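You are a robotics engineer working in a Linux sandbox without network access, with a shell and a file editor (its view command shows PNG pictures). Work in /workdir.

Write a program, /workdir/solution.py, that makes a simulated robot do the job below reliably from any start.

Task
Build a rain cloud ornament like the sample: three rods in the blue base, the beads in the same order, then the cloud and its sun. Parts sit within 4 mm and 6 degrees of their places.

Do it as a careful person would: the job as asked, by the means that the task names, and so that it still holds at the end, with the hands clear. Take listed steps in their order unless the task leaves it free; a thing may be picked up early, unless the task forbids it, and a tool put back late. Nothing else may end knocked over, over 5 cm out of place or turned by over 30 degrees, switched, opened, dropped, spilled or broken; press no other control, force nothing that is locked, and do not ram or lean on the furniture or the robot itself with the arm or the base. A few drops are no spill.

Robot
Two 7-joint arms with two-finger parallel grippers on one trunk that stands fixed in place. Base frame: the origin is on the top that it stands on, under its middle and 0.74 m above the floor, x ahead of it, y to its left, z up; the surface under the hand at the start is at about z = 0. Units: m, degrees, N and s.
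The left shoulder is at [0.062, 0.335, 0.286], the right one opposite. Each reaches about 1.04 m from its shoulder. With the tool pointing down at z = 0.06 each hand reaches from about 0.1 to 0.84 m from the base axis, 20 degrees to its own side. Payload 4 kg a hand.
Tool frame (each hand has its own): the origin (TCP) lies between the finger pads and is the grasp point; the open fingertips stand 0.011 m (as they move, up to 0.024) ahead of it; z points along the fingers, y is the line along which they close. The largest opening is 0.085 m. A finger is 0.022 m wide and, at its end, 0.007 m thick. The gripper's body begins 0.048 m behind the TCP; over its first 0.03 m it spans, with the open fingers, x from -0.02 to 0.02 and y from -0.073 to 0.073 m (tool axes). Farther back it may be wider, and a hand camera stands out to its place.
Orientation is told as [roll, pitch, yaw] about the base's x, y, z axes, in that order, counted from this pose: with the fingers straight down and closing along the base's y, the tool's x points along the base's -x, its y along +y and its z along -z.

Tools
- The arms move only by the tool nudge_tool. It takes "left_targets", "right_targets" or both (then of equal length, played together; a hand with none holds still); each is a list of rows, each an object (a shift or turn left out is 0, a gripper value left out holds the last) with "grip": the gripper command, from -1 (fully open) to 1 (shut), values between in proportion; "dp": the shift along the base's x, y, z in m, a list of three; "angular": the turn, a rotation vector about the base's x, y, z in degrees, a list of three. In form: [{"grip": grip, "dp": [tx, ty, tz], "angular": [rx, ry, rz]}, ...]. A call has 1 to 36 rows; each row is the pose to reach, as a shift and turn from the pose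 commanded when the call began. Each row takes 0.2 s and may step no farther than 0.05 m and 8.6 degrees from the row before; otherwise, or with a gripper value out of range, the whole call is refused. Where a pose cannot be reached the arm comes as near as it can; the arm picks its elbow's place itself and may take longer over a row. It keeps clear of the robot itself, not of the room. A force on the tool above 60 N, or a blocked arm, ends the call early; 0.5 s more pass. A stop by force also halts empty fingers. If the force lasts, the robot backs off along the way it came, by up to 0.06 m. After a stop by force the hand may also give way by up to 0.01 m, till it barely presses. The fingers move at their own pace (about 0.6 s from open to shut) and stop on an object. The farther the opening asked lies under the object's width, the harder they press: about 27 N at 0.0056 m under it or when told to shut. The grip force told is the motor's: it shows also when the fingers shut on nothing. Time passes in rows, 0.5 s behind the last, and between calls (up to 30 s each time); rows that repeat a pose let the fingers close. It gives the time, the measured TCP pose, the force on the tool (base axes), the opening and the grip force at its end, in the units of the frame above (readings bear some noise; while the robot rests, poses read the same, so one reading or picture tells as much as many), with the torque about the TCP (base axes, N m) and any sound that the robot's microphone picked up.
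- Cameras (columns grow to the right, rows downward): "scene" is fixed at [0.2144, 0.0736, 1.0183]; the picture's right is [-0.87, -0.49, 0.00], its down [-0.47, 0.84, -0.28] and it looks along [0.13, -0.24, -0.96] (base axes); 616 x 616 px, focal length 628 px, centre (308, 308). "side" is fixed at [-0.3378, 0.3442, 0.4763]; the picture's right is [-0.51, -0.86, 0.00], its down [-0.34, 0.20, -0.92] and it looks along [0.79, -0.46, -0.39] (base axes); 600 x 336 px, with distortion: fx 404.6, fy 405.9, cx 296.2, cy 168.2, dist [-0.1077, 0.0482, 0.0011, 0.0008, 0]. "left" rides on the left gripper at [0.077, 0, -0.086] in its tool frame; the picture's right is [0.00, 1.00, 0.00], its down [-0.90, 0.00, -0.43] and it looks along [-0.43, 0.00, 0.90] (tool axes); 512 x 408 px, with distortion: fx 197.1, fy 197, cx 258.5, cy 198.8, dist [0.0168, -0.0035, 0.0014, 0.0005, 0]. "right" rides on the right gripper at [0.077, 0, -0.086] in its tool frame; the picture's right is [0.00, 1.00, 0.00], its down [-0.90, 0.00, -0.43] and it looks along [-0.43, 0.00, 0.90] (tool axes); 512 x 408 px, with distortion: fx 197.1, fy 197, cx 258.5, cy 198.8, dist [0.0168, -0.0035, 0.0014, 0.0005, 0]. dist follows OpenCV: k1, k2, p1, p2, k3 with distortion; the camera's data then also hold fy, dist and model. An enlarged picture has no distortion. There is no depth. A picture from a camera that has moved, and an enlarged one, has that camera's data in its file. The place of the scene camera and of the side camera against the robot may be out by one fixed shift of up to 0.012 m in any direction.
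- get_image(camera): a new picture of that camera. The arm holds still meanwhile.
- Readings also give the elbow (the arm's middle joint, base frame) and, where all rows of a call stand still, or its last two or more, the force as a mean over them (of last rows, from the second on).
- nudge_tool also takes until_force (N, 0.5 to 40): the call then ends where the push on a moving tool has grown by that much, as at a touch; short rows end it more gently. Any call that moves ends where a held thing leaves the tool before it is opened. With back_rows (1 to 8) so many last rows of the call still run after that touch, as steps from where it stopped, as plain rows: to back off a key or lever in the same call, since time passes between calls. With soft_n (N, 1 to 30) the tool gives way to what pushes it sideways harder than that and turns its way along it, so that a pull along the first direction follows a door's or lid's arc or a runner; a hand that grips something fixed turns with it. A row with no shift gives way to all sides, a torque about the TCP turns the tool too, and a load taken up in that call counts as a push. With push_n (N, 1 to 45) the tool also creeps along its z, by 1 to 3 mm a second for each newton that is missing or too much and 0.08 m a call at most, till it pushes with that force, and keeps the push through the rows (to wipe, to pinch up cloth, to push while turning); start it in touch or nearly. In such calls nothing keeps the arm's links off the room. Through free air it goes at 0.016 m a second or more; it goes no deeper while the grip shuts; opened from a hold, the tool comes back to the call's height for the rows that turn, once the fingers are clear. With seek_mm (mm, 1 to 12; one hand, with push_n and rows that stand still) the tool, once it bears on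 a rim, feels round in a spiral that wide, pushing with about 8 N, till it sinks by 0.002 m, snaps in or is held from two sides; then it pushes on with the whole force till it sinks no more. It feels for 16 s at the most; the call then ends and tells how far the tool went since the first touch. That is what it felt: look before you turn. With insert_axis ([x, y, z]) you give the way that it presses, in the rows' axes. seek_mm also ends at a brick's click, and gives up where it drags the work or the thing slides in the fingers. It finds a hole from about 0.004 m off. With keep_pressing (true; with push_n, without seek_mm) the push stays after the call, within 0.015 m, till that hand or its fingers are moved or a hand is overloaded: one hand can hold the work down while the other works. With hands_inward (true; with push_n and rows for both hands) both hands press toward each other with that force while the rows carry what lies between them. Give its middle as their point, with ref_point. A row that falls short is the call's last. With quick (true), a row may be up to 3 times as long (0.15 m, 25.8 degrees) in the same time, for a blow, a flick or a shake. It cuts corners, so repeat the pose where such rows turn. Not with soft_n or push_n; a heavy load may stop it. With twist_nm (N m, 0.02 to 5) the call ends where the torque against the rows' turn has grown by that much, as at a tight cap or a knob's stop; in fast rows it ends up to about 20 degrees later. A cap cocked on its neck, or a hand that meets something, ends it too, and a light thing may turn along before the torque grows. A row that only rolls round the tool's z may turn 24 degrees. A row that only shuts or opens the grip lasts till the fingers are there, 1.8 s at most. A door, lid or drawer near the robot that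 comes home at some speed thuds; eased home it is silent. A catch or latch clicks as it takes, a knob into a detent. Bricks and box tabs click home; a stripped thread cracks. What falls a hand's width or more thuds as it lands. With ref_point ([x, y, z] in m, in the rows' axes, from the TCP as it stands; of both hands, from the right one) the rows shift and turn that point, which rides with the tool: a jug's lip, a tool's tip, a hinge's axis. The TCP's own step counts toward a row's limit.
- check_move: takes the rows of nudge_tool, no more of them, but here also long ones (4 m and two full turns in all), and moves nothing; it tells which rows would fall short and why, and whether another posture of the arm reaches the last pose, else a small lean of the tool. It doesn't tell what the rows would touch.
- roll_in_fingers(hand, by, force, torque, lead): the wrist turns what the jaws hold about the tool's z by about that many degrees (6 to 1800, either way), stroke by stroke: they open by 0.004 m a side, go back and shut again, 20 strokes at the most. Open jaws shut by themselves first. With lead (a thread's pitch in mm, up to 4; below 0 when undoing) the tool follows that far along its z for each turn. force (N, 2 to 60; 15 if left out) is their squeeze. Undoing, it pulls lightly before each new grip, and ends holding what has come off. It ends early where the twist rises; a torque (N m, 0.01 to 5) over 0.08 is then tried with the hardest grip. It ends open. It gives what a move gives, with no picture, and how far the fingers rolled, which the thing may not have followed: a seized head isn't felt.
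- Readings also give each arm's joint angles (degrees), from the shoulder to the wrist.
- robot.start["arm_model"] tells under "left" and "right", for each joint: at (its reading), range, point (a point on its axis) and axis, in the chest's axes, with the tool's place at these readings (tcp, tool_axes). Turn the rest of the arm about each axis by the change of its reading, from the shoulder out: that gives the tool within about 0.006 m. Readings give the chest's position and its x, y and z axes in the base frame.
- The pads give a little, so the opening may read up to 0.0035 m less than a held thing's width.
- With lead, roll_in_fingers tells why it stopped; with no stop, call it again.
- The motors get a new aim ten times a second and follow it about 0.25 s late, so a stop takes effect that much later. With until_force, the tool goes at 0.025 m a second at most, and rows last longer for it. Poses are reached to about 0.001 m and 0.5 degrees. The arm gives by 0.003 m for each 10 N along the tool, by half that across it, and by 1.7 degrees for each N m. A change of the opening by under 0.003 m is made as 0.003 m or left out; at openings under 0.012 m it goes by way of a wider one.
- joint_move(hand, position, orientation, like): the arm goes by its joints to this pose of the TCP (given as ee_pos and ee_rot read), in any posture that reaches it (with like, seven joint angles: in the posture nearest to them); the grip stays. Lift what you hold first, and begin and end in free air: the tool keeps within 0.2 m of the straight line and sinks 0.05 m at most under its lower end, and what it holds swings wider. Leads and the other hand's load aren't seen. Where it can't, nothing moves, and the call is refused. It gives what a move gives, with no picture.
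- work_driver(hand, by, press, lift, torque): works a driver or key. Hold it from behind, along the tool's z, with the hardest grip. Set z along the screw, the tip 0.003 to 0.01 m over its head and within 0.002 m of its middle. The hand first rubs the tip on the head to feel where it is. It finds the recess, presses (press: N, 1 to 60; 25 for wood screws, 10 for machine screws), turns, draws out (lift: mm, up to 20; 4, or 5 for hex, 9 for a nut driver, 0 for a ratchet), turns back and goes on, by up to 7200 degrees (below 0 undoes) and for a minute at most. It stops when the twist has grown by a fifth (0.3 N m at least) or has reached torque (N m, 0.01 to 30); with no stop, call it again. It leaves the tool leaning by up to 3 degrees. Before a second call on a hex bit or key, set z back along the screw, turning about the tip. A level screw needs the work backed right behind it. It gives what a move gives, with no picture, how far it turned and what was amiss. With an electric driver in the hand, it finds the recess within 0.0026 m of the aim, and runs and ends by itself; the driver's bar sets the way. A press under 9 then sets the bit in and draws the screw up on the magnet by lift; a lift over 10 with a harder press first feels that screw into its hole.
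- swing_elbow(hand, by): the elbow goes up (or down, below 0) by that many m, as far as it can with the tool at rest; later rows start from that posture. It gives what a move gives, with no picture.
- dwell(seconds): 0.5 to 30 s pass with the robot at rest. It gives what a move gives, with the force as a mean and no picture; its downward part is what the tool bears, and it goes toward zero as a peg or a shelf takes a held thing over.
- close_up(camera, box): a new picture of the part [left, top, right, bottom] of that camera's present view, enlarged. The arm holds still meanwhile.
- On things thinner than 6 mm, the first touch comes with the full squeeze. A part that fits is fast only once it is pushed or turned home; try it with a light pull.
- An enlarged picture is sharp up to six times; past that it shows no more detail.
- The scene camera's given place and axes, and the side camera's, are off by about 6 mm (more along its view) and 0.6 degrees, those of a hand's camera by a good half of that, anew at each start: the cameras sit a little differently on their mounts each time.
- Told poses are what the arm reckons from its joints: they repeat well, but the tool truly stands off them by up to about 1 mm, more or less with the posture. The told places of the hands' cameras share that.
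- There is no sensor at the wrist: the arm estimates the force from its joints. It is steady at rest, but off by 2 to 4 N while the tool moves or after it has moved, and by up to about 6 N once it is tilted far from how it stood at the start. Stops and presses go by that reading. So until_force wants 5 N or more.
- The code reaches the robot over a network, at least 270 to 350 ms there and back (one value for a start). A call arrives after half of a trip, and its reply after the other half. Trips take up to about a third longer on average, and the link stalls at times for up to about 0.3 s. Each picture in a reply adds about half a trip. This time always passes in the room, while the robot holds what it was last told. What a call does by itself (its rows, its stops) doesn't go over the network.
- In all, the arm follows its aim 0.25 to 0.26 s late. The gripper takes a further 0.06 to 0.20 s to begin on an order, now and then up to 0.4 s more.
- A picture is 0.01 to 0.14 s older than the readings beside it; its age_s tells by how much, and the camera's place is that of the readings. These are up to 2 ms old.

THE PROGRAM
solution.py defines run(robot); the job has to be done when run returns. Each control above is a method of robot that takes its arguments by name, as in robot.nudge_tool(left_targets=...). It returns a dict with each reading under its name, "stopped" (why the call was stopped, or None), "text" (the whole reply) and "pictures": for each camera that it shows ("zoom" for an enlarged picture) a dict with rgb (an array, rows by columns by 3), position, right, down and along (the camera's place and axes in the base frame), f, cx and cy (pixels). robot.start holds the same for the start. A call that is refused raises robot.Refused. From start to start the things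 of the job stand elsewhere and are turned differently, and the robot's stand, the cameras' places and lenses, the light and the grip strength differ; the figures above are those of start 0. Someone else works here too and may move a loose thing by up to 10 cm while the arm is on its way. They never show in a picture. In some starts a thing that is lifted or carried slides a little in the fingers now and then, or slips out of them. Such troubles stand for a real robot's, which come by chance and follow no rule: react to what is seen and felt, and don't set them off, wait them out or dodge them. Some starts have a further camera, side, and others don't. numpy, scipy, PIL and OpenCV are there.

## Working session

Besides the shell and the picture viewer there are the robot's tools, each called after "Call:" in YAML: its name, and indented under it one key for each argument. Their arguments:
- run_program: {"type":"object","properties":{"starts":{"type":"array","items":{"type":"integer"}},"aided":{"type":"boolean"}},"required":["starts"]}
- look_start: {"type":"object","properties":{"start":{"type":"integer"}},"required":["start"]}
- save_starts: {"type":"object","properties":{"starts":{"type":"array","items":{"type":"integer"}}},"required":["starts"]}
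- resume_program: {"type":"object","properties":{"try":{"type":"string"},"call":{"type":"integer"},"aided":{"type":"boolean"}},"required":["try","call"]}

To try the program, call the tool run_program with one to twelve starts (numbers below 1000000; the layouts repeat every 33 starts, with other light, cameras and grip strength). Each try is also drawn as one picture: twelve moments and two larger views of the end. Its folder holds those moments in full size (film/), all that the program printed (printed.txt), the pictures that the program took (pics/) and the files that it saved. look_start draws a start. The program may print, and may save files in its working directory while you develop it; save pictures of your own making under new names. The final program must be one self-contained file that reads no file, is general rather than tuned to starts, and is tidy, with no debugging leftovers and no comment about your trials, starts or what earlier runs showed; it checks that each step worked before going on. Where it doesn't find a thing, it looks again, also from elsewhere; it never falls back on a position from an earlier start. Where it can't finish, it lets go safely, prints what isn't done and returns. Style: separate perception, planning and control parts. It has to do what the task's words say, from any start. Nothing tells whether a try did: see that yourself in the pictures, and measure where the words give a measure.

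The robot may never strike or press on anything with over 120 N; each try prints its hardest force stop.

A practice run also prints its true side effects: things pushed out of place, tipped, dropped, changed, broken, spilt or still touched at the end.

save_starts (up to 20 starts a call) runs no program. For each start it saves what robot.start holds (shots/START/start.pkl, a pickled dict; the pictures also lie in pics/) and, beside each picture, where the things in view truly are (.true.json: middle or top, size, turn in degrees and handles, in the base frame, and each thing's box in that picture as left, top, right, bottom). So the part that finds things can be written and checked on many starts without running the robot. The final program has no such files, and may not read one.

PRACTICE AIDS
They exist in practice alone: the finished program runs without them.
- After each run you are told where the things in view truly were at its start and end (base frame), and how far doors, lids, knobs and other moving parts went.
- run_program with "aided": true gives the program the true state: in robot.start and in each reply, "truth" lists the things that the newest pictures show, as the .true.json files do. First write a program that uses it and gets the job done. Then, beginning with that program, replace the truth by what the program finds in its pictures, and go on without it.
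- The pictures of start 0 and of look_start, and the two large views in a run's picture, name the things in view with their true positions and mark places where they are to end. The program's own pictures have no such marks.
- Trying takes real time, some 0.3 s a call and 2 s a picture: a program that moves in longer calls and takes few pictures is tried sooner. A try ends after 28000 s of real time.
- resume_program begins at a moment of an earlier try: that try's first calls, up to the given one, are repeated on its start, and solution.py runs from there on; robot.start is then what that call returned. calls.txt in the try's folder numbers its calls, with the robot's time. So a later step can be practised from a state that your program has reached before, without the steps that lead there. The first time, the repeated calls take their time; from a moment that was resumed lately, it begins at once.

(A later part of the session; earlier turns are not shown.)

```bash
cd /workdir && cat src/20_planning.py
```

```text
# ======================================================================================
# Planning
# ======================================================================================


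class Arm:
    """Kinematics of one arm, in the posture with the elbow straight above its reach."""

    LOW = np.array([-170, -100, -175, 12, -150, 12, -163])
    HIGH = np.array([170, 120, 175, 142, 150, 112, 163])

    def __init__(self, model, chest):
        points = np.array(model["point"]) + chest
        self.side = -np.sign(model["axis"][0][2])
        self.shoulder = np.array([*points[0, :2], points[1, 2]])
        self.links = length(np.diff([*points[1::2], np.add(model["tcp"], chest)], axis=0))

    def chain(self, joints):
        """Elbows, wrists and tool poses for rows of joint angles."""
        q = np.atleast_2d(joints) * [-self.side, 1, self.side, 1, self.side, 1, self.side]
        upper = Rotation.from_euler("ZY", q[:, :2], degrees=True).as_matrix()
        fore = upper @ Rotation.from_euler("ZY", q[:, 2:4], degrees=True).as_matrix()
        tool = fore @ Rotation.from_euler("ZYZ", q[:, 4:] + [0, 0, 180], degrees=True).as_matrix()
        elbows = self.shoulder + self.links[0] * upper[:, :, 2]
        wrists = elbows + self.links[1] * fore[:, :, 2]
        poses = np.tile(np.eye(4), (len(q), 1, 1))
        poses[:, :3, :3] = tool
        poses[:, :3, 3] = wrists + self.links[2] * tool[:, :, 2]
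        return elbows, wrists, poses

    def joints(self, poses):
        """Rows of joint angles for tool poses; out of reach, the elbow comes out straight."""
        poses = np.reshape(poses, (-1, 4, 4))
        upper, fore, hand = self.links
        wrist = poses[:, :3, 3] - hand * poses[:, :3, 2] - self.shoulder
        pan = np.arctan2(wrist[:, 1], wrist[:, 0])
        cosine = (length(wrist) ** 2 - upper ** 2 - fore ** 2) / (2 * upper * fore)
        bend = np.arccos(np.clip(cosine, -1, 1))
        stoop = (np.arctan2(length(wrist[:, :2]), wrist[:, 2])
                 - np.arctan2(fore * np.sin(bend), upper + fore * np.cos(bend)))
        forearm = Rotation.from_euler("ZY", np.c_[pan, stoop + bend]).as_matrix()
        rest = forearm.transpose(0, 2, 1) @ poses[:, :3, :3] * [-1, -1, 1]
        return np.degrees(np.c_[-self.side * pan, stoop, 0 * pan, bend,
                                self.side * np.arctan2(rest[:, 1, 2], rest[:, 0, 2]),
                                np.arccos(np.clip(rest[:, 2, 2], -1, 1)),
                                self.side * np.arctan2(rest[:, 2, 1], -rest[:, 2, 0])])

    def slack(self, joints):
        """Degrees left to the nearest joint limit, for each row."""
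        return np.minimum(joints - self.LOW, self.HIGH - joints).min(axis=-1)


def fingertip_reach(opening):
    """How far the fingertips stand ahead of the TCP: they swing on a link as they close."""
    return np.sqrt(0.0575 ** 2 - (opening / 2 - 0.0057) ** 2) - 0.033


def hand_balls(opening):
    """The hand and wrist as balls (x, y, z, radius) in the tool frame."""
    half, tip = opening / 2 / MM, fingertip_reach(opening) / MM
    side = [(x, half + 3.5, tip - 3.7 - 6 * k, 3.7) for x in (-7.5, -2.5, 2.5, 7.5) for k in range(6)]
    side += [(x, half + y, tip - 0.5, 0.6) for x in (-10.5, 10.5) for y in (0.5, 6.5)]
    side += [(0, half + 7.5, tip - 13 - 7 * k, 7.5) for k in range(5)]
    for x in (-1, 1):
        side += list(np.linspace((5 * x, half + 25, tip - 51, 10), (5 * x, 53 + 0.3 * half, -74, 10), 6))
        side += list(np.linspace((12 * x, half + 6, tip - 64, 8), (12 * x, 14, -80, 8), 5))
        side += [(6 * x, half + 11, tip - 48, 10), (3 * x, 6, -60, 12), (3 * x, 18, -62, 12)]
    side += [(0, 24, -86, 21), (60, 24, -155, 26)]
    ring = np.radians(np.arange(15, 180, 30))
    side += [(26 * np.cos(a), 26 * np.sin(a), -112, 13) for a in ring]
    middle = [(-43, 0, -97, 21), (-43, 0, -112, 21), (81, 0, -100, 21), (55, 0, -118, 12), (0, 0, -140, 40)]
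    middle += [(0, 0, z, 46) for z in range(-175, -320, -28)]
    return np.vstack([side, np.multiply(side, [1, -1, 1, 1]), middle]) * MM


def finger_balls(opening):
    balls = hand_balls(opening)
    return balls[balls[:, 2] > -0.075]


def thing_balls(kind, pose):
    """A thing as balls, in the frame in which its pose is given."""
    balls = []
    for middle, half, rounding in SOLIDS[kind]:
        core = np.array(half) - min(half)
        spans = [np.linspace(-h, h, int(h / 4) + 1 + (h > 0)) for h in core]
        points = place(pose, (np.array(list(itertools.product(*spans))) + middle) * MM)
        balls.append(np.c_[points, np.full(len(points), (rounding + min(half)) * MM)])
    return np.vstack(balls)


def thing_solids(things):
    return [(thing.pose @ shift(*np.multiply(middle, MM)), np.multiply(half, MM), rounding * MM)
            for thing in things for middle, half, rounding in SOLIDS[thing.kind]]


def capsule(start, end, radius):
    way = np.subtract(end, start)
    pose = shift(*(start + way / 2)) @ turn(z=bearing(way)) @ turn(y=angle_between(way, UP))
    return pose, np.array([0, 0, length(way) / 2]), radius


def column_solids(arm):
    return [capsule(arm.shoulder * [1, 1, 0], arm.shoulder, 0.053), (shift(*arm.shoulder), np.zeros(3), 0.078)]


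def arm_solids(arm, joints):
    (elbow,), (wrist,), (tool,) = arm.chain(joints)
    return [capsule(arm.shoulder, elbow, 0.08), capsule(elbow, wrist, 0.075),
            capsule(wrist, place(tool, (0, 0, -0.12)), 0.07),
            (tool @ shift(0.022, 0, -0.08), np.array([0.06, 0.055, 0.085]), 0.04)]


MAST_SOLIDS = [capsule(np.array([-0.01, 0, 0.1]), np.array([-0.15, 0, 0.9]), 0.03),
               (shift(0, 0, 0.02), np.array([0.005, 0.005, 0.02]), 0.042),
               (shift(-0.025, 0, 0.09), np.array([0.09, 0.022, 0.008]), 0.01)]


NO_WALLS = [(1, 0, np.inf)]


class Room:
    """What an arm has to keep clear of: rounded boxes, and walls as (normal, distance)."""

    def __init__(self, solids, walls):
        self.frames = np.array([inverse(pose)[:3] for pose, _, _ in solids], np.float32)
        self.halves = np.array([half for _, half, _ in solids], np.float32)
        self.roundings = np.array([rounding for _, _, rounding in solids], np.float32)
        self.walls = np.array(walls, np.float32)

    def admit(self, points, radii, gap):
        """Moves the walls out where these balls are nearer to them than gap."""
        extent = (points[..., :2] @ self.walls[:, :2].T + radii[:, None]).max(axis=(0, 1))
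        self.walls[:, 2] = np.maximum(self.walls[:, 2], extent + gap)

    def gaps(self, points, radii):
        """For each set of balls (sets x balls x 3), the least distance to anything."""
        flat = points.reshape(-1, 3).T.astype(np.float32)
        nearest = (self.walls[:, 2:] - self.walls[:, :2] @ flat[:2]).min(axis=0)
        for frame, half, rounding in zip(self.frames, self.halves, self.roundings):
            beyond = np.maximum(np.abs(frame[:, :3] @ flat + frame[:, 3:]) - half[:, None], 0)
            nearest = np.minimum(nearest, np.sqrt(np.einsum("ij,ij->j", beyond, beyond)) - rounding)
        return (nearest.reshape(points.shape[:2]) - radii).min(axis=1)


class Space:
    """The poses and paths that are open to one arm, with its hand and load given as balls."""

    TRAVEL_GAP = 0.025

    def __init__(self, arm, balls, room):
        self.arm, self.balls, self.room = arm, balls, room

    def behind_fingers(self):
        """The same space for all of the arm but its fingers."""
        return Space(self.arm, self.balls[self.balls[:, 2] < -0.05], self.room)

    def body(self, joints):
        """The middles, for each row of joint angles, and the radii of the balls of hand and limbs."""
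        elbows, wrists, poses = self.arm.chain(joints)
        points = np.concatenate([self.balls[:, :3] @ poses[:, :3, :3].transpose(0, 2, 1) + poses[:, None, :3, 3],
                                 np.linspace((self.arm.shoulder + elbows) / 2, elbows, 5, axis=1),
                                 np.linspace(elbows, wrists, 8, axis=1)], axis=1)
        return points, np.r_[self.balls[:, 3], np.full(5, 0.08), np.linspace(0.08, 0.055, 8)]

    def gaps(self, joints):
        """The least distance of arm, hand and load to anything, for rows of joint angles."""
        points, radii = self.body(joints)
        table = (points[:, :, 2] - radii).min(axis=1)
        from_column = points[:, :len(self.balls)] - self.arm.shoulder
        from_column[:, :, 2] = np.maximum(from_column[:, :, 2], 0)
        column = (length(from_column) - self.balls[:, 3]).min(axis=1) - 0.07
        return np.minimum.reduce([self.room.gaps(points, radii), table, column])


class Route:
    """Finds joint waypoints between two postures; near either end it may be as tight as it is there."""

    def __init__(self, space, start, end):
        self.space, self.arm, self.start, self.end = space, space.arm, start, end
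        ends = np.array([start, end])
        space.room.admit(*space.body(ends), Space.TRAVEL_GAP + 0.002)
        self.end_points, self.end_gaps = self.arm.chain(ends)[2][:, :3, 3], space.gaps(ends)

    def _free(self, start, end):
        count = int((np.abs(end - start) * [1, 1, 1, 1, 0.5, 0.5, 0.2]).max() / 1.2) + 2
        joints = np.linspace(start, end, count)
        distances = length(self.arm.chain(joints)[2][:, None, :3, 3] - self.end_points)
        needed = np.minimum((self.end_gaps - 0.003 + 0.15 * distances).min(axis=1), Space.TRAVEL_GAP)
        return (self.space.gaps(joints) >= needed).all()

    def _lifted(self, joints, height):
        """These joints with the tool raised to a height, and drawn in as far as that needs."""
        pose = self.arm.chain(joints)[2][0]
        pose[2, 3] = max(pose[2, 3], height)
        inward = unit((self.arm.shoulder - pose[:3, 3]) * [1, 1, 0])
        options = self.arm.joints([shift(*(inward * way)) @ pose for way in (0, 0.05, -0.05, 0.1, -0.1, 0.2)])
        usable = (self.arm.slack(options) >= min(0, self.arm.slack(joints))) & (np.abs(options - joints).max(axis=1) < 120)
        return options[usable][0] if usable.any() else joints

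    def find(self):
        """The waypoints, or None."""
        start, end = self.start, self.end
        tucked = [np.r_[joints[0], -8, 0, 132, 0, 56, joints[6]] for joints in (start, end)]
        for between, height in itertools.product(([], tucked), (0.0, 0.12, 0.2, 0.26, 0.32, 0.38, 0.44)):
            way = [start, self._lifted(start, height), *between, self._lifted(end, height), end]
            if all(self._free(a, b) for a, b in zip(way, way[1:])):
                return self._shortened(way)
        way = self._explore(start, end)
        return way and self._shortened(way)

    def _explore(self, start, end):
        """Grows a tree of free moves from either end until the two can be joined."""
        random = np.random.default_rng(0)
        trees = [[[start]], [[end]]]
        for attempt in range(1200):
            tree, other = trees[attempt % 2], trees[1 - attempt % 2]
            branch = tree[random.integers(len(tree))]
            node = np.clip(branch[-1] + random.normal(0, [20, 12, 0, 12, 20, 20, 50]) * random.random(),
                           self.arm.LOW, self.arm.HIGH)
            node = self._lifted(node, random.uniform(0.0, 0.45))
            if not self._free(branch[-1], node):
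                continue
            tree.append(branch + [node])
            partner = min(other, key=lambda way: length((way[-1] - node)[:6]))
            if self._free(node, partner[-1]):
                way = tree[-1] + partner[::-1]
                return way[::-1] if attempt % 2 else way
        return None

    def _shortened(self, way):
        kept, at = [way[0]], 0
        while at < len(way) - 1:
            at = next(k for k in range(len(way) - 1, at, -1)
                      if k == at + 1 or self._free(way[at], way[k]))
            kept.append(way[at])
        return kept


@dataclass
class Hold:
    """A way to hold a thing: its pose in the tool frame, and its width between the pads."""
    pose: np.ndarray
    width: float
    cost: float
    grazing: bool  # the thing is so thin that the fingers have to feel for what it lies on


def pinch(frame, tilt, width, cost, inset, aside=0.0, grazing=False):
    """The hold from above a frame of the thing, across its y, with the camera tilted up by tilt."""
    tool = frame @ TOOL_DOWN @ turn(y=tilt) @ shift(-aside, 0, inset - fingertip_reach(width))
    return Hold(inverse(tool), width, cost, grazing)


def low_pinch(frame, tilt, width, cost, slant, depth, aside):
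    """A pinch whose lowest corner reaches depth below the frame while the tool slants so much."""
    aside *= -np.clip(slant / 25, -1, 1)
    inset = (depth - (11 * MM - abs(aside)) * abs(np.sin(np.radians(slant)))) / np.cos(np.radians(slant))
    return pinch(frame, tilt, width, cost, inset, aside, depth < 3 * MM)


def bead_holds(lean):
    belly = shift(z=BEAD_BELLY)
    if lean < 30:
        return [low_pinch(belly, tilt, 25 * MM, cost, tilt, 7.3 * MM, 2.5 * MM)
                for tilt, cost in ((12, 0), (0, 0), (24, 1), (-12, 0.7), (-24, 2), (34, 3))]
    across = [low_pinch(belly, side * tilt, 25 * MM, abs(tilt - lean) / 30 + cost, side * (tilt - lean), depth, 3.5 * MM)
              for depth, cost in ((9.3 * MM, 0), (6 * MM, 2), (3.5 * MM, 4))
              for tilt in (106, 90, 78, 66, 56, 124, 143, 160, 180) if abs(tilt - lean) < 58 for side in (1, -1)]
    ends = [low_pinch(shift(z=BEAD_HEIGHT / 2) @ turn(x=end), tilt, 28 * MM, 2, tilt, 6 * MM, 0)
            for end in (90, -90) for tilt in (0, 20, -20)]
    return across + ends


def cloud_holds(lean):
    if lean < 45:
        return [pinch(shift(x * MM, 0, z * MM) @ turn(z=yaw), tilt, 15 * MM, abs(x) / 25 + abs(tilt - 12) / 20, 14 * MM)
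                for x, z in ((-3, 36), (-30, 40), (25, 28), (52, 26), (-55, 26))
                for tilt in (12, 0, 24, -12, 40, -30) for yaw in (180, 0)]
    return [low_pinch(shift(x * MM, 0, height / 2) @ turn(x=face) @ turn(z=yaw), tilt, height, abs(x) / 40 + abs(tilt) / 15,
                      tilt, 5.6 * MM, 0)
            for x, height in ((-21, 58.5 * MM), (59, 36.5 * MM))
            for face in (90, -90) for yaw in (0, 180) for tilt in (0, 20, -20, 40, -40)]


def rod_holds(lean):
    """A lying rod is best taken with the camera on the side of its long end."""
    if lean < 30:
        return [pinch(shift(z=112 * MM), tilt, 6 * MM, abs(tilt) / 12, 16 * MM) for tilt in (0, 10, -10, 20, -20, 35, -35)]
    return [low_pinch(shift(z=z * MM), side * (90 - slant), 6 * MM, (112 - z) / 20 + abs(slant - 30) / 20 + 2 * (side + 1),
                      -side * slant, 2.2 * MM, 7 * MM)
            for side in (-1, 1) for z in (112, 92, 72) for slant in (30, 45, 15, 0)]


def sun_holds(lean):
    disc = shift(z=39 * MM)
    tilts = (0, 10, 20, 35) if lean < 30 else (45, 60, 75, 90)
    faces = [pinch(disc, side * tilt, 6 * MM, tilt / 12, 9 * MM) for tilt in tilts for side in (1, -1)]
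    rays = [low_pinch(disc @ turn(y=skew) @ turn(z=90), side * (90 - slant), 38 * MM,
                      abs(skew) / 30 + slant / 20 + (1 - side) / 2, -side * slant, 2.2 * MM, 7 * MM)
            for skew in (15, -15, 45, -45) for slant in (0, 15, 30) for side in (1, -1)]
    return faces if lean < 30 else rays + faces


def holds(thing):
    """The ways in which a thing, as it stands or lies, may be taken."""
    return {"bead": bead_holds, "cloud": cloud_holds, "rod": rod_holds, "sun": sun_holds}[thing.kind](thing.lean)


def likenesses(kind, step=15):
    """The turns that leave a thing looking the same; for a round thing, so many degrees apart."""
    return np.array([turn(z=yaw) for yaw in range(0, 360, {"sun": 180, "cloud": 360}.get(kind, step))])


def effort(joints, other):
    """A small cost for the way between postures."""
    return np.abs(joints - other).max(axis=-1) / 150


def descent_costs(space, tools, rise, posture):
    """For each tool pose, how awkward it is to come straight down to it; infinite if impossible."""
    heights = np.r_[0, np.linspace(6 * MM, max(rise, 6 * MM), int(rise / 0.02) + 2)]
    poses = np.array([shift(z=height) for height in heights]) @ tools[:, None]
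    joints = space.arm.joints(poses).reshape(len(tools), len(heights), 7)
    slack = space.arm.slack(joints).min(axis=1)
    costs = np.full(len(tools), np.inf)
    usable = np.flatnonzero((slack > 0) & (np.ptp(joints, axis=1).max(axis=1) < 60))
    if len(usable):
        usable = usable[space.gaps(joints[usable, 0]) > 0.2 * MM]
    if len(usable):
        gaps = space.gaps(joints[usable, 1:].reshape(-1, 7)).reshape(len(usable), -1).min(axis=1)
        roomy = space.behind_fingers().gaps(joints[usable][:, [0, -1]].reshape(-1, 7)).reshape(-1, 2).min(axis=1)
        awkward = (6 * np.exp(-gaps / (2.5 * MM)) + 4 * np.exp(-roomy / (12 * MM)) + 3 * np.exp(-slack[usable] / 6)
                   + np.abs(joints[usable, 0, 6]) / 400 + effort(joints[usable, -1], posture))
        costs[usable] = np.where((gaps > 0.8 * MM) & (roomy > 3 * MM), awkward, np.inf)
    return costs


@dataclass
class Goal:
    """Poses at which a thing may be let go, all at one cost, and the height of the way in from above."""
    poses: np.ndarray
    cost: float
    rise: float


@dataclass
class Transfer:
    cost: float
    thing: Thing
    hold: Hold
    opening: float
    pick: np.ndarray


RELEASE_GAP = 8 * MM
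PICK_RISE = 0.065


def plan_put(arm, room, grasp, width, goals, posture):
    """The cost of the best way to bring a held thing to one of its goals, and its pose there."""
    space = Space(arm, hand_balls(width + RELEASE_GAP), room)
    best = np.inf, None
    for goal in goals:
        if goal.cost < best[0] - 0.7:
            costs = goal.cost + descent_costs(space, goal.poses @ inverse(grasp), goal.rise, posture)
            best = min(best, (costs.min(), goal.poses[costs.argmin()]), key=lambda option: option[0])
    return best


def plan_transfer(arm, room, thing, goals, posture, step=15):
    """The best way for an arm to take a thing so that it can bring it to a goal, or None."""
    best, turns = None, likenesses(thing.kind, step)
    if thing.kind == "rod":
        turns = np.r_[turns, shift(z=ROD_LENGTH) @ turn(x=180) @ turns]
    for hold in holds(thing):
        if best and hold.cost > best.cost - 1:
            continue
        tools = thing.pose @ turns @ inverse(hold.pose)
        cant, picks = np.abs(tools[:, 2, 1]), []
        for spare, penalty in ((16 * MM, 0), (9 * MM, 0.7), (4 * MM, 2.5)):
            costs = penalty + descent_costs(Space(arm, hand_balls(hold.width + spare), room), tools, PICK_RISE, posture)
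            costs += np.where(cant < 0.6, 6 * cant, np.inf)
            picks.append((costs.min(), hold.width + spare, tools[costs.argmin()]))
        pick_cost, opening, pick = min(picks, key=lambda option: option[0])
        if np.isfinite(pick_cost):
            cost = hold.cost + pick_cost + plan_put(arm, room, hold.pose, hold.width, goals, arm.joints(pick)[0])[0]
            if cost < (best.cost if best else np.inf):
                best = Transfer(cost, thing, hold, opening, pick)
    return best


@dataclass(eq=False)
class Seat:
    """A part's place in the ornament: its pose in the base's frame, and how far it slides in."""
    kind: str
    colour: str
    pose: np.ndarray
    entry: float

    HOVER = 14 * MM

    def goals(self, base):
        """A bead may be let go on its rod above its place where the hand can't follow it down."""
        lifts = np.array([0, 4, 12, 20, 30, 40, 48] if self.kind == "bead" else [0]) * MM
        return [Goal(raised(base @ self.pose, lift) @ likenesses(self.kind), lift / 0.03, self.entry + self.HOVER - lift)
                for lift in lifts if lift == 0 or lift < self.entry - 0.03]

    def mouth(self):
        """Points, in the base's frame, all around what the part goes into or onto."""
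        rods = HOLES if self.kind == "cloud" else HOLES[np.abs(HOLES[:, 0] - self.pose[0, 3]) < MM]
        tips = [(x, 0, ROD_TOP - below * MM) for x in rods[:, 0] for below in (-2, 15)]
        middles = tips if self.kind in ("bead", "cloud") else [place(self.pose, (0, 0, self.entry))]
        ring = np.c_[circle(0, 0, (10 if self.kind == "sun" else 6) * MM, 6), np.zeros(6)]
        return np.vstack([middle + ring for middle in middles])

    def __str__(self):
        return f"{self.colour} {self.kind}".strip()


def plan_seats(order):
    """All seats in the order of work, given the beads' colours rod by rod from the bottom up."""
    rods = (1, 0, 2)
    seats = [Seat("rod", "", shift(*HOLES[rod]) @ shift(z=-HOLE_DEPTH), HOLE_DEPTH) for rod in rods]
    seats += [Seat("bead", order[rod][level], bead_seat(rod, level), ROD_TOP - bead_seat(rod, level)[2, 3])
              for rod in rods for level in range(3)]
    return seats + [Seat("cloud", "", CLOUD_SEAT, POCKET_DEPTH), Seat("sun", "", CLOUD_SEAT @ SUN_IN_CLOUD, SLOT_DEPTH)]


def free_spots(room, arms, count):
    """Poses on the table with the most room around them, well within reach of both arms."""
    cells = PLAN[::4, ::4]
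    gaps = room.gaps(cells.reshape(-1, 1, 3) + 0.01 * UP, 0.0).reshape(cells.shape[:2])
    reaches = np.array([length((cells - arm.shoulder)[..., :2]) for arm in arms])
    scores = np.minimum(gaps, 0.09) - 0.15 * np.abs(reaches - 0.45).max(axis=0)
    ahead = cells[..., 0] > arms[0].shoulder[0] + 0.08
    return [shift(*cells[cell]) for cell in peaks(np.where(ahead & (gaps > 0.04), scores, -1), -0.5, 4)[:count]]


def free_rests(kind, room, arms):
    """Poses in which a part could rest on free spots of the table, facing every way."""
    poses = [spot @ turn(z=yaw) @ rest for spot in free_spots(room, arms, 3) for rest in RESTS[kind]
             for yaw in range(0, 1 if rest is RESTS["bead"][0] else 360, 40)]
    balls = np.array([thing_balls(kind, pose) for pose in poses])
    return [pose for pose, own in zip(poses, balls) if room.gaps(own[None, :, :3], own[:, 3])[0] > 0.015]


def resting_goals(kind, pose, cost):
    return [Goal(raised(pose, lift * MM) @ likenesses(kind), cost + lift, PICK_RISE) for lift in (0.5, 2)]


def plan_look(space, posture, point, distance, azimuths, slant):
    """The cost and the joint angles of the best place from which the hand's camera sees a point.

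    The camera stands off the vertical by about slant, toward about one of the azimuths.
    """
    options = list(itertools.product(azimuths, (0, -20, 20, -40, 40), (0, -12, 12), (1, 1.3, 1.7), range(0, 360, 45)))
    poses = np.array([shift(*point) @ turn(z=azimuth + swerve) @ turn(y=slant + nod) @ TOOL_DOWN @ turn(z=roll)
                      @ shift(-MOUNT[0, 3], 0, -MOUNT[2, 3] - distance * farther)
                      for azimuth, swerve, nod, farther, roll in options])
    joints = space.arm.joints(poses)
    costs = (np.abs(np.array(options)[:, 1:4]) @ [1 / 20, 1 / 12, 3]
             + effort(joints, posture) + np.exp(-space.arm.slack(joints) / 6))
    costs[space.arm.slack(joints) <= 0] = np.inf
    for index in np.argsort(costs)[:np.isfinite(costs).sum()]:
        eye = place(poses[index], MOUNT[:3, 3])
        sight = np.linspace(point + unit(eye - point) * 0.06, eye, 24)[None]
        if space.room.gaps(sight, 0.0)[0] > 0.012 and space.gaps(joints[index])[0] > 0.03:
            return costs[index], joints[index]
    return np.inf, None


def high_posture(arm, inward, stoop=-5, bend=80, nod=0, roll=0):
    """Joint angles with the hand hanging high over the table, panned toward the other arm by inward."""
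    return np.array([arm.side * np.sign(arm.shoulder[1]) * inward, stoop, 0, bend, 0, 180 - stoop - bend - nod, roll], float)
```

```bash
cd /workdir && cat src/30_control.py; cat dev/wrap.py dev/why.py dev/rep.py dev/ed.py dev/job_slip.py
```

```text
# ======================================================================================
# Control
# ======================================================================================

WIDE_OPEN = 0.085


class Hand:
    """One arm with its gripper and camera: sends the orders and keeps the newest readings."""

    def __init__(self, robot, name):
        self.robot, self.name = robot, name
        self.arm = Arm(robot.start["arm_model"][name], np.array(robot.start["chest position"]))
        self.camera = Camera(MOUNT, np.zeros(3))
        self.lens = robot.get_image(camera=name)["pictures"][name]
        self.load = None  # the thing that is held, with its pose in the tool frame
        self._read(robot.start)
        self.aim = self.pose

    def _read(self, reply):
        self.pose = shift(*reply[f"{self.name}_ee_pos"])
        self.pose[:3, :3] = (Rotation.from_euler("xyz", reply[f"{self.name}_ee_rot"], degrees=True).as_matrix()
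                             @ TOOL_DOWN[:3, :3])
        self.joints = np.array(reply[f"{self.name}_joint angles"])
        self.opening = reply[f"{self.name}_grip_width"]
        self.stopped = reply["stopped"]

    def follow(self, poses, opening=None, **options):
        """Plays poses as rows; tells whether they all ran without a stop."""
        for first in range(0, len(poses), 36):
            batch = poses[first:first + 36]
            rows = [{"dp": (pose[:3, 3] - self.aim[:3, 3]).tolist(), "angular": turn_between(self.aim, pose).tolist()}
                    for pose in batch]
            if opening is not None:
                rows[0]["grip"] = float(np.clip(1 - 2 * opening / WIDE_OPEN, -1, 1))
            self._read(self.robot.nudge_tool(**{f"{self.name}_targets": rows}, **options))
            if self.stopped or length(self.pose[:3, 3] - batch[-1][:3, 3]) > 6 * MM:
                self.aim = self.pose
                return False
            self.aim = batch[-1]
        return True

    def move(self, pose, step=0.025, **options):
        return self.follow(straight_line(self.aim, pose, step), **options)

    def feel(self, pose, step, force=7):
        """Moves slowly and stops at a touch; tells whether it got there without one."""
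        return self.move(pose, step, until_force=force)

    def grip(self, opening):
        self.follow([self.aim], opening)

    def holding(self):
        """Whether the fingers are still kept apart by their load."""
        return self.opening > {"bead": 17, "cloud": 11}.get(self.load.kind, 3) * MM

    def posture(self):
        """The joint angles for the present pose with the elbow set upright."""
        joints = self.arm.joints(self.aim)[0]
        joints[6] += 360 * round((self.joints[4] + self.joints[6] - joints[4] - joints[6]) / 360)
        return joints

    def set_posture(self, joints):
        pose = self.arm.chain(joints)[2][0]
        angles = Rotation.from_matrix((pose @ TOOL_DOWN)[:3, :3]).as_euler("xyz", degrees=True)
        try:
            self._read(self.robot.joint_move(hand=self.name, position=pose[:3, 3].tolist(),
                                             orientation=angles.tolist(), like=joints.tolist()))
        except self.robot.Refused:
            count = int(np.abs(joints - self.posture()).max() / 5) + 2
            poses = [self.aim, *self.arm.chain(np.linspace(self.posture(), joints, count)[1:])[2]]
            return self.follow([row for pair in zip(poses, poses[1:]) for row in straight_line(*pair)])
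        self.aim = self.pose if self.stopped else pose
        return not self.stopped

    def travel(self, start, end):
        """Goes from one posture to another, in legs over which the tool stays near the straight line."""
        for legs in itertools.count(int(np.abs(end - start).max() / 160) + 1):
            points = self.arm.chain(np.linspace(start, end, 2 * legs + 1))[2][:, :3, 3]
            bulges = points[1::2] - (points[:-1:2] + points[2::2]) / 2
            if length(bulges).max() < 0.12 and bulges[:, 2].min() > -0.03:
                return all(self.set_posture(joints) for joints in np.linspace(start, end, legs + 1)[1:])

    def view(self, box):
        """A view of a part of the camera's picture. Later moves count from the pose that it tells."""
        picture = self.robot.close_up(camera=self.name, box=[int(edge) for edge in box])["pictures"]["zoom"]
        view = View(picture, self.camera, self.opening, self.pose[:3, 3])
        note(hand=self.name, tcp=self.pose[:3, 3], opening=self.opening, mount=self.camera.mount, cast=self.camera.cast)  # DEV
        self.aim = view.tool
        return view

    def view_of(self, points, margin):
        """A view enlarged to just hold some points and a margin around them."""
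        local = place(inverse(self.pose @ self.camera.mount), np.reshape(points, (-1, 3)))
        scales = self.lens["f"] / np.maximum(local[:, 2:], 0.03)
        size = np.array(self.lens["rgb"].shape[1::-1])
        pixels = np.clip(local[:, :2] * scales + (self.lens["cx"], self.lens["cy"]), 0, size)
        low, high = (pixels - margin * scales).min(axis=0), (pixels + margin * scales).max(axis=0)
        half = np.clip(((high - low) / size).max(), 1 / 6, 1) * size / 2
        middle = np.clip((low + high) / 2, half, size - half)
        return self.view([*(middle - half), *(middle + half)])

    def view_of_load(self):
        return self.view_of(outline_points(self.load.kind, self.pose @ self.load.pose), 0.012)

    def would_see(self, poses, points):
        """For each tool pose, the share of the points that the camera would see past fingers and load."""
        balls = np.r_[finger_balls(self.opening), thing_balls(self.load.kind, self.load.pose)]
        field = 0.46 * np.array(self.lens["rgb"].shape[1::-1]) / self.lens["f"]
        shares = []
        for pose in poses:
            local = place(inverse(pose @ self.camera.mount), points)
            framed = (np.abs(local[:, :2]) < field * local[:, 2:]).all(axis=1)
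            shares.append((framed & in_the_open(self.camera.mount[:3, 3], place(inverse(pose), points), balls)).mean())
        return np.array(shares)

    def panorama(self):
        """Two overlapping views of all that the camera sees beyond the fingers."""
        height, width = self.lens["rgb"].shape[:2]
        return [self.view([left * width, 0, (left + 0.53) * width, 0.53 * height]) for left in (0, 0.47)]


class Arms:
    """Moves either hand through the scene, the other arm making way."""

    def __init__(self, hands, scene):
        self.hands, self.scene = hands, scene

    def other(self, hand):
        return self.hands[1 - self.hands.index(hand)]

    def room(self, hand, without=(), leeway=0.0, other_postures=()):
        other = self.other(hand).arm
        limbs = [solid for joints in other_postures for solid in arm_solids(other, joints)]
        return self.scene.room(without, column_solids(other) + limbs, leeway)

    def space(self, hand, **options):
        balls = hand_balls(hand.opening)
        if hand.load:
            balls = np.vstack([balls, thing_balls(hand.load.kind, hand.load.pose)])
        return Space(hand.arm, balls, self.room(hand, **options))

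    def draw_in(self, hand):
        """Brings a hand from where it starts up and toward its own shoulder, which no wall can bar."""
        outward = (hand.aim[:3, 3] - hand.arm.shoulder) * (1, 1, 0)
        above = raised(hand.aim, 0.04)
        high = shift(*(unit(outward) * min(0, 0.36 - length(outward)))) @ raised(hand.aim, 0.44 - hand.aim[2, 3])
        hand.follow(straight_line(hand.aim, above) + straight_line(above, high), WIDE_OPEN)
        hand.set_posture(np.clip(hand.posture(), Arm.LOW, Arm.HIGH))
        hand.travel(hand.posture(), np.r_[hand.posture()[0], high_posture(hand.arm, 0)[1:]])

    def make_way(self, idle, postures, outward=False):
        """Parks the idle arm clear of postures of the other, unless it is clear already; or else turned outward."""
        beside = Room([solid for joints in postures for solid in arm_solids(self.other(idle).arm, joints)], NO_WALLS)
        space = self.space(idle)
        if beside.gaps(*space.body(idle.joints))[0] > 0.09 and not outward:
            return
        parks = np.array([high_posture(idle.arm, inward, *form) for inward in range(-105, 1 if outward else 120, 15)
                          for form in ((-5, 80), (-8, 118), (-8, 50, 28))])
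        parks = np.r_[[idle.joints], parks[space.gaps(parks) > 0.015]]
        points, radii = space.body(parks)
        clearances = np.minimum([beside.gaps(points[:, :count], radii[:count]) for count in (len(space.balls), None)], 0.25)
        costs = 0.1 * effort(parks, idle.joints) - clearances.mean(axis=0)
        costs[0] += 1 if outward else -0.02
        for index in itertools.takewhile(bool, np.argsort(costs)[:4]):
            way = self._route(idle, parks[index])
            if way:
                self._travel(idle, way)
                return

    def _route(self, hand, joints):
        way = Route(self.space(hand, other_postures=[self.other(hand).joints]), hand.posture(), joints).find()
        if not way: note('NO WAY', hand.name, hand.posture(), joints)  # DEV
        return way

    def _travel(self, hand, way):
        """Goes along waypoints. From something unseen that stops it, the hand backs off and keeps away."""
        for start, end in zip(way, way[1:]):
            if not hand.travel(start, end):
                if hand.stopped and (not hand.load or hand.holding()):
                    here, ahead = hand.arm.chain([hand.posture(), 0.95 * hand.posture() + 0.05 * end])[2][:, :3, 3]
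                    spot = here + 0.1 * unit(ahead - here)
                    self.scene.fixed.append(capsule(spot, spot + 0.15 * UP, 0.01))
                    hand.travel(hand.posture(), start)
                return False
        return True

    def go(self, hand, joints):
        for outward in (False, True):
            self.make_way(self.other(hand), np.linspace(hand.posture(), joints, 6)[1:], outward)
            way = self._route(hand, joints) if np.abs(hand.joints - joints).max() > 1 else [joints]
            if way:
                break
        if not way or not self._travel(hand, way):
            raise Setback(f"the {hand.name} arm did not get through")

    def go_to(self, hand, pose):
        """Goes to a tool pose: in a straight line if it is close by."""
        if length(pose[:3, 3] - hand.aim[:3, 3]) > 0.02 or length(turn_between(hand.aim, pose)) > 8:
            self.go(hand, hand.arm.joints(pose)[0])
        elif not hand.move(pose):
            raise Setback(f"the {hand.name} hand was stopped")

    def withdraw(self, hand, height=0.2):
        """Lifts a hand straight up, as far toward a height as it is free to go."""
        space = self.space(hand, leeway=1, other_postures=[self.other(hand).joints])
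        poses = straight_line(hand.aim, raised(hand.aim, max(height - hand.aim[2, 3], 0.0)), 0.02)
        joints = hand.arm.joints(poses)
        gaps = space.gaps(joints)
        free = (hand.arm.slack(joints) > -3) & (gaps >= min(gaps[0], 0.01) - MM)
        hand.follow(poses[:np.append(free, False).argmin()])


import pickle as _pickle, time as _time, traceback as _tb
class _Logged:
    def __init__(s, robot):
        s._r, s.start, s.Refused, s.calls, s.clock = robot, robot.start, robot.Refused, [], 0
        s._add('start', {}, robot.start)
    def _add(s, name, args, reply):
        r = dict(reply)
        r['pictures'] = {k: {a: b for a, b in p.items() if a != 'rgb'} for k, p in (reply.get('pictures') or {}).items()}
        s.calls.append(dict(name=name, args=args, reply=r, notes=[])); s.last = reply; s.clock = reply.get('clock', s.clock)
    def __getattr__(s, name):
        def call(**args):
            try: reply = getattr(s._r, name)(**args)
            except s.Refused as e:
                s._add(name, args, {'refused': str(e)}); note('REFUSED', name, str(e)[:300]); raise
            s._add(name, args, reply)
            if reply.get('stopped'): note('stopped', name, reply['stopped'])
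            return reply
        return call
_R = None
def note(*a, **data):
    if a:
        with open('notes.txt', 'a') as f: print(f'[{len(_R.calls)-1} t={_R.clock:.0f} cpu={_time.process_time():.0f}]', *a, file=f)
    if data: _R.calls[-1]['notes'].append(data)
_run = run
def run(robot):
    global _R
    np.set_printoptions(precision=1, suppress=True, linewidth=200)
    _R = _Logged(robot)
    try: _run(_R)
    except Exception: print(_tb.format_exc()[-900:]); note(_tb.format_exc())
    finally: _pickle.dump(_R.calls, open('calls.pkl', 'wb'))
import sys; sys.path.insert(0,'dev')
from mock import *
def at(run,i):
    c=calls(run); st,_,op=logged(run); sc=[n['scene'] for n in c[i]['notes'] if 'scene' in n][0]
    return builder(st,[S.Thing(*t) for t in sc],op)
def why(b,thing,goals):
    for h in b.hands:
        room=b.arms.room(h,[thing])
        for hold in S.holds(thing):
            tools=thing.pose@S.likenesses(thing.kind)@S.inverse(hold.pose); sp=S.Space(h.arm,S.hand_balls(hold.width+.009),room)
            j=h.arm.joints(tools); ok=h.arm.slack(j)>0; g=sp.gaps(j); g2=sp.behind_fingers().gaps(j)
            c=S.descent_costs(sp,tools,S.PICK_RISE,h.posture())
            print(h.name,round(hold.cost,1),'slant',round(S.angle_between(tools[0][:3,2],-S.UP)),'ik',ok.sum(),'gap',(g[ok].max()*1000).round(1) if ok.any() else None,'roomy',(g2[ok].max()*1000).round(1) if ok.any() else None,'pick',c.min().round(1),'put',round(S.plan_put(h.arm,room,hold.pose,hold.width,goals,h.posture())[0],1))
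import sys,glob,re,os,pickle,numpy as np
sys.path.insert(0,'/workdir/dev')
from data import KN
for d in sorted(sum((glob.glob(f'/workdir/runs/{a}*') for a in sys.argv[1:]),[]),key=lambda d:(d.split('_start')[0],int(d.split('start')[-1]))):
    L=open(d+'/notes.txt').read().splitlines(); print('==',os.path.basename(d),L[-1].split(']')[0][1:],open(d+'/printed.txt').read().strip()[-200:])
    last=None; n=0
    for l in L:
        m=re.search(r'held .*?\[(.*?)\] \[(.*?)\]',l); odd=False
        if m:
            a,b=(np.array(x.split(),float) for x in m.groups()); odd=np.abs(a).max()>3 or np.abs(b[:2]).max()>4
        m=re.search(r'(measure|held|seated\?|mouth) [a-z ]+ ([\d.]+) ',l)
        if m and float(m.group(2))<(0.4 if 'held rod' in l else 0.5): odd=True
        m=re.search(r'insert .* short (\S+)',l)
        if m and abs(float(m.group(1)))>2.2: odd=True
        if odd or re.search('SETBACK|REFUSED|NO WAY|Error',l) or ('stopped' in l and 'as was asked' not in l):
            t=l.split('] ',1)[-1]
            if t!=last and n<int(os.environ.get('N',14)): print('  ',re.sub(r' t=\d+ cpu=\d+','',l)[:135]); n+=1
            last=t
def rep(p,*pairs):
    p='/workdir/src/'+p; s=open(p).read()
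    for a,b in zip(pairs[::2],pairs[1::2]):
        assert s.count(a)==1,(p,s.count(a),a[:80]); s=s.replace(a,b)
    open(p,'w').write(s)
def block(p,start,end,new):
    p='/workdir/src/'+p; s=open(p).read(); assert s.count(start)==1,(p,s.count(start),start)
    i=s.index(start); j=s.index(end,i+1) if end else len(s); open(p,'w').write(s[:i]+new+s[j:])


_rng = None; _done = set(); _line_up = Builder.line_up; _seats = plan_seats
def plan_seats(order): return [s for s in _seats(order) if s.kind != 'bead' or WITH_BEADS]
def _slip(self, hand, seat):
    global _rng
    base = self.scene.one('base').pose
    _rng = _rng or np.random.default_rng(int(abs(base[0, 3]) * 1e6))
    if id(seat) not in _done and abs(hand.load.pose[2, 2]) > 0.8 and _rng.random() < CHANCE[seat.kind]:
        _done.add(id(seat))
        way = unit((base[:3, 3] - hand.aim[:3, 3]) * (1, 1, 0))
        here = raised(hand.aim, _rng.uniform(0, 0.04)); far = _rng.uniform(0.03, 0.12)
        poses = straight_line(here, shift(*(way * far)) @ here, 0.025)
        if self.arms.space(hand).gaps(hand.arm.joints(poses)).min() < 0.015: poses = [raised(here, 0.02), raised(shift(*(way * 0.02)) @ here, 0.04)]
        rows = [{"dp": (p[:3, 3] - hand.aim[:3, 3]).tolist()} for p in [here] + poses]
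        rows[max(len(rows) - 3, 0)]['grip'] = float(1 - 2 * min(hand.opening + 0.014, 0.085) / WIDE_OPEN)
        hand._read(hand.robot.nudge_tool(**{f"{hand.name}_targets": rows})); hand.aim = hand.pose
        hand.grip(0.0); raise Setback(f'DEV DROP {seat}')
    _done.add(id(seat))
    return _line_up(self, hand, seat)
Builder.line_up = _slip
WITH_BEADS = False; CHANCE = dict(rod=0.2, cloud=0, sun=1, bead=0)
```

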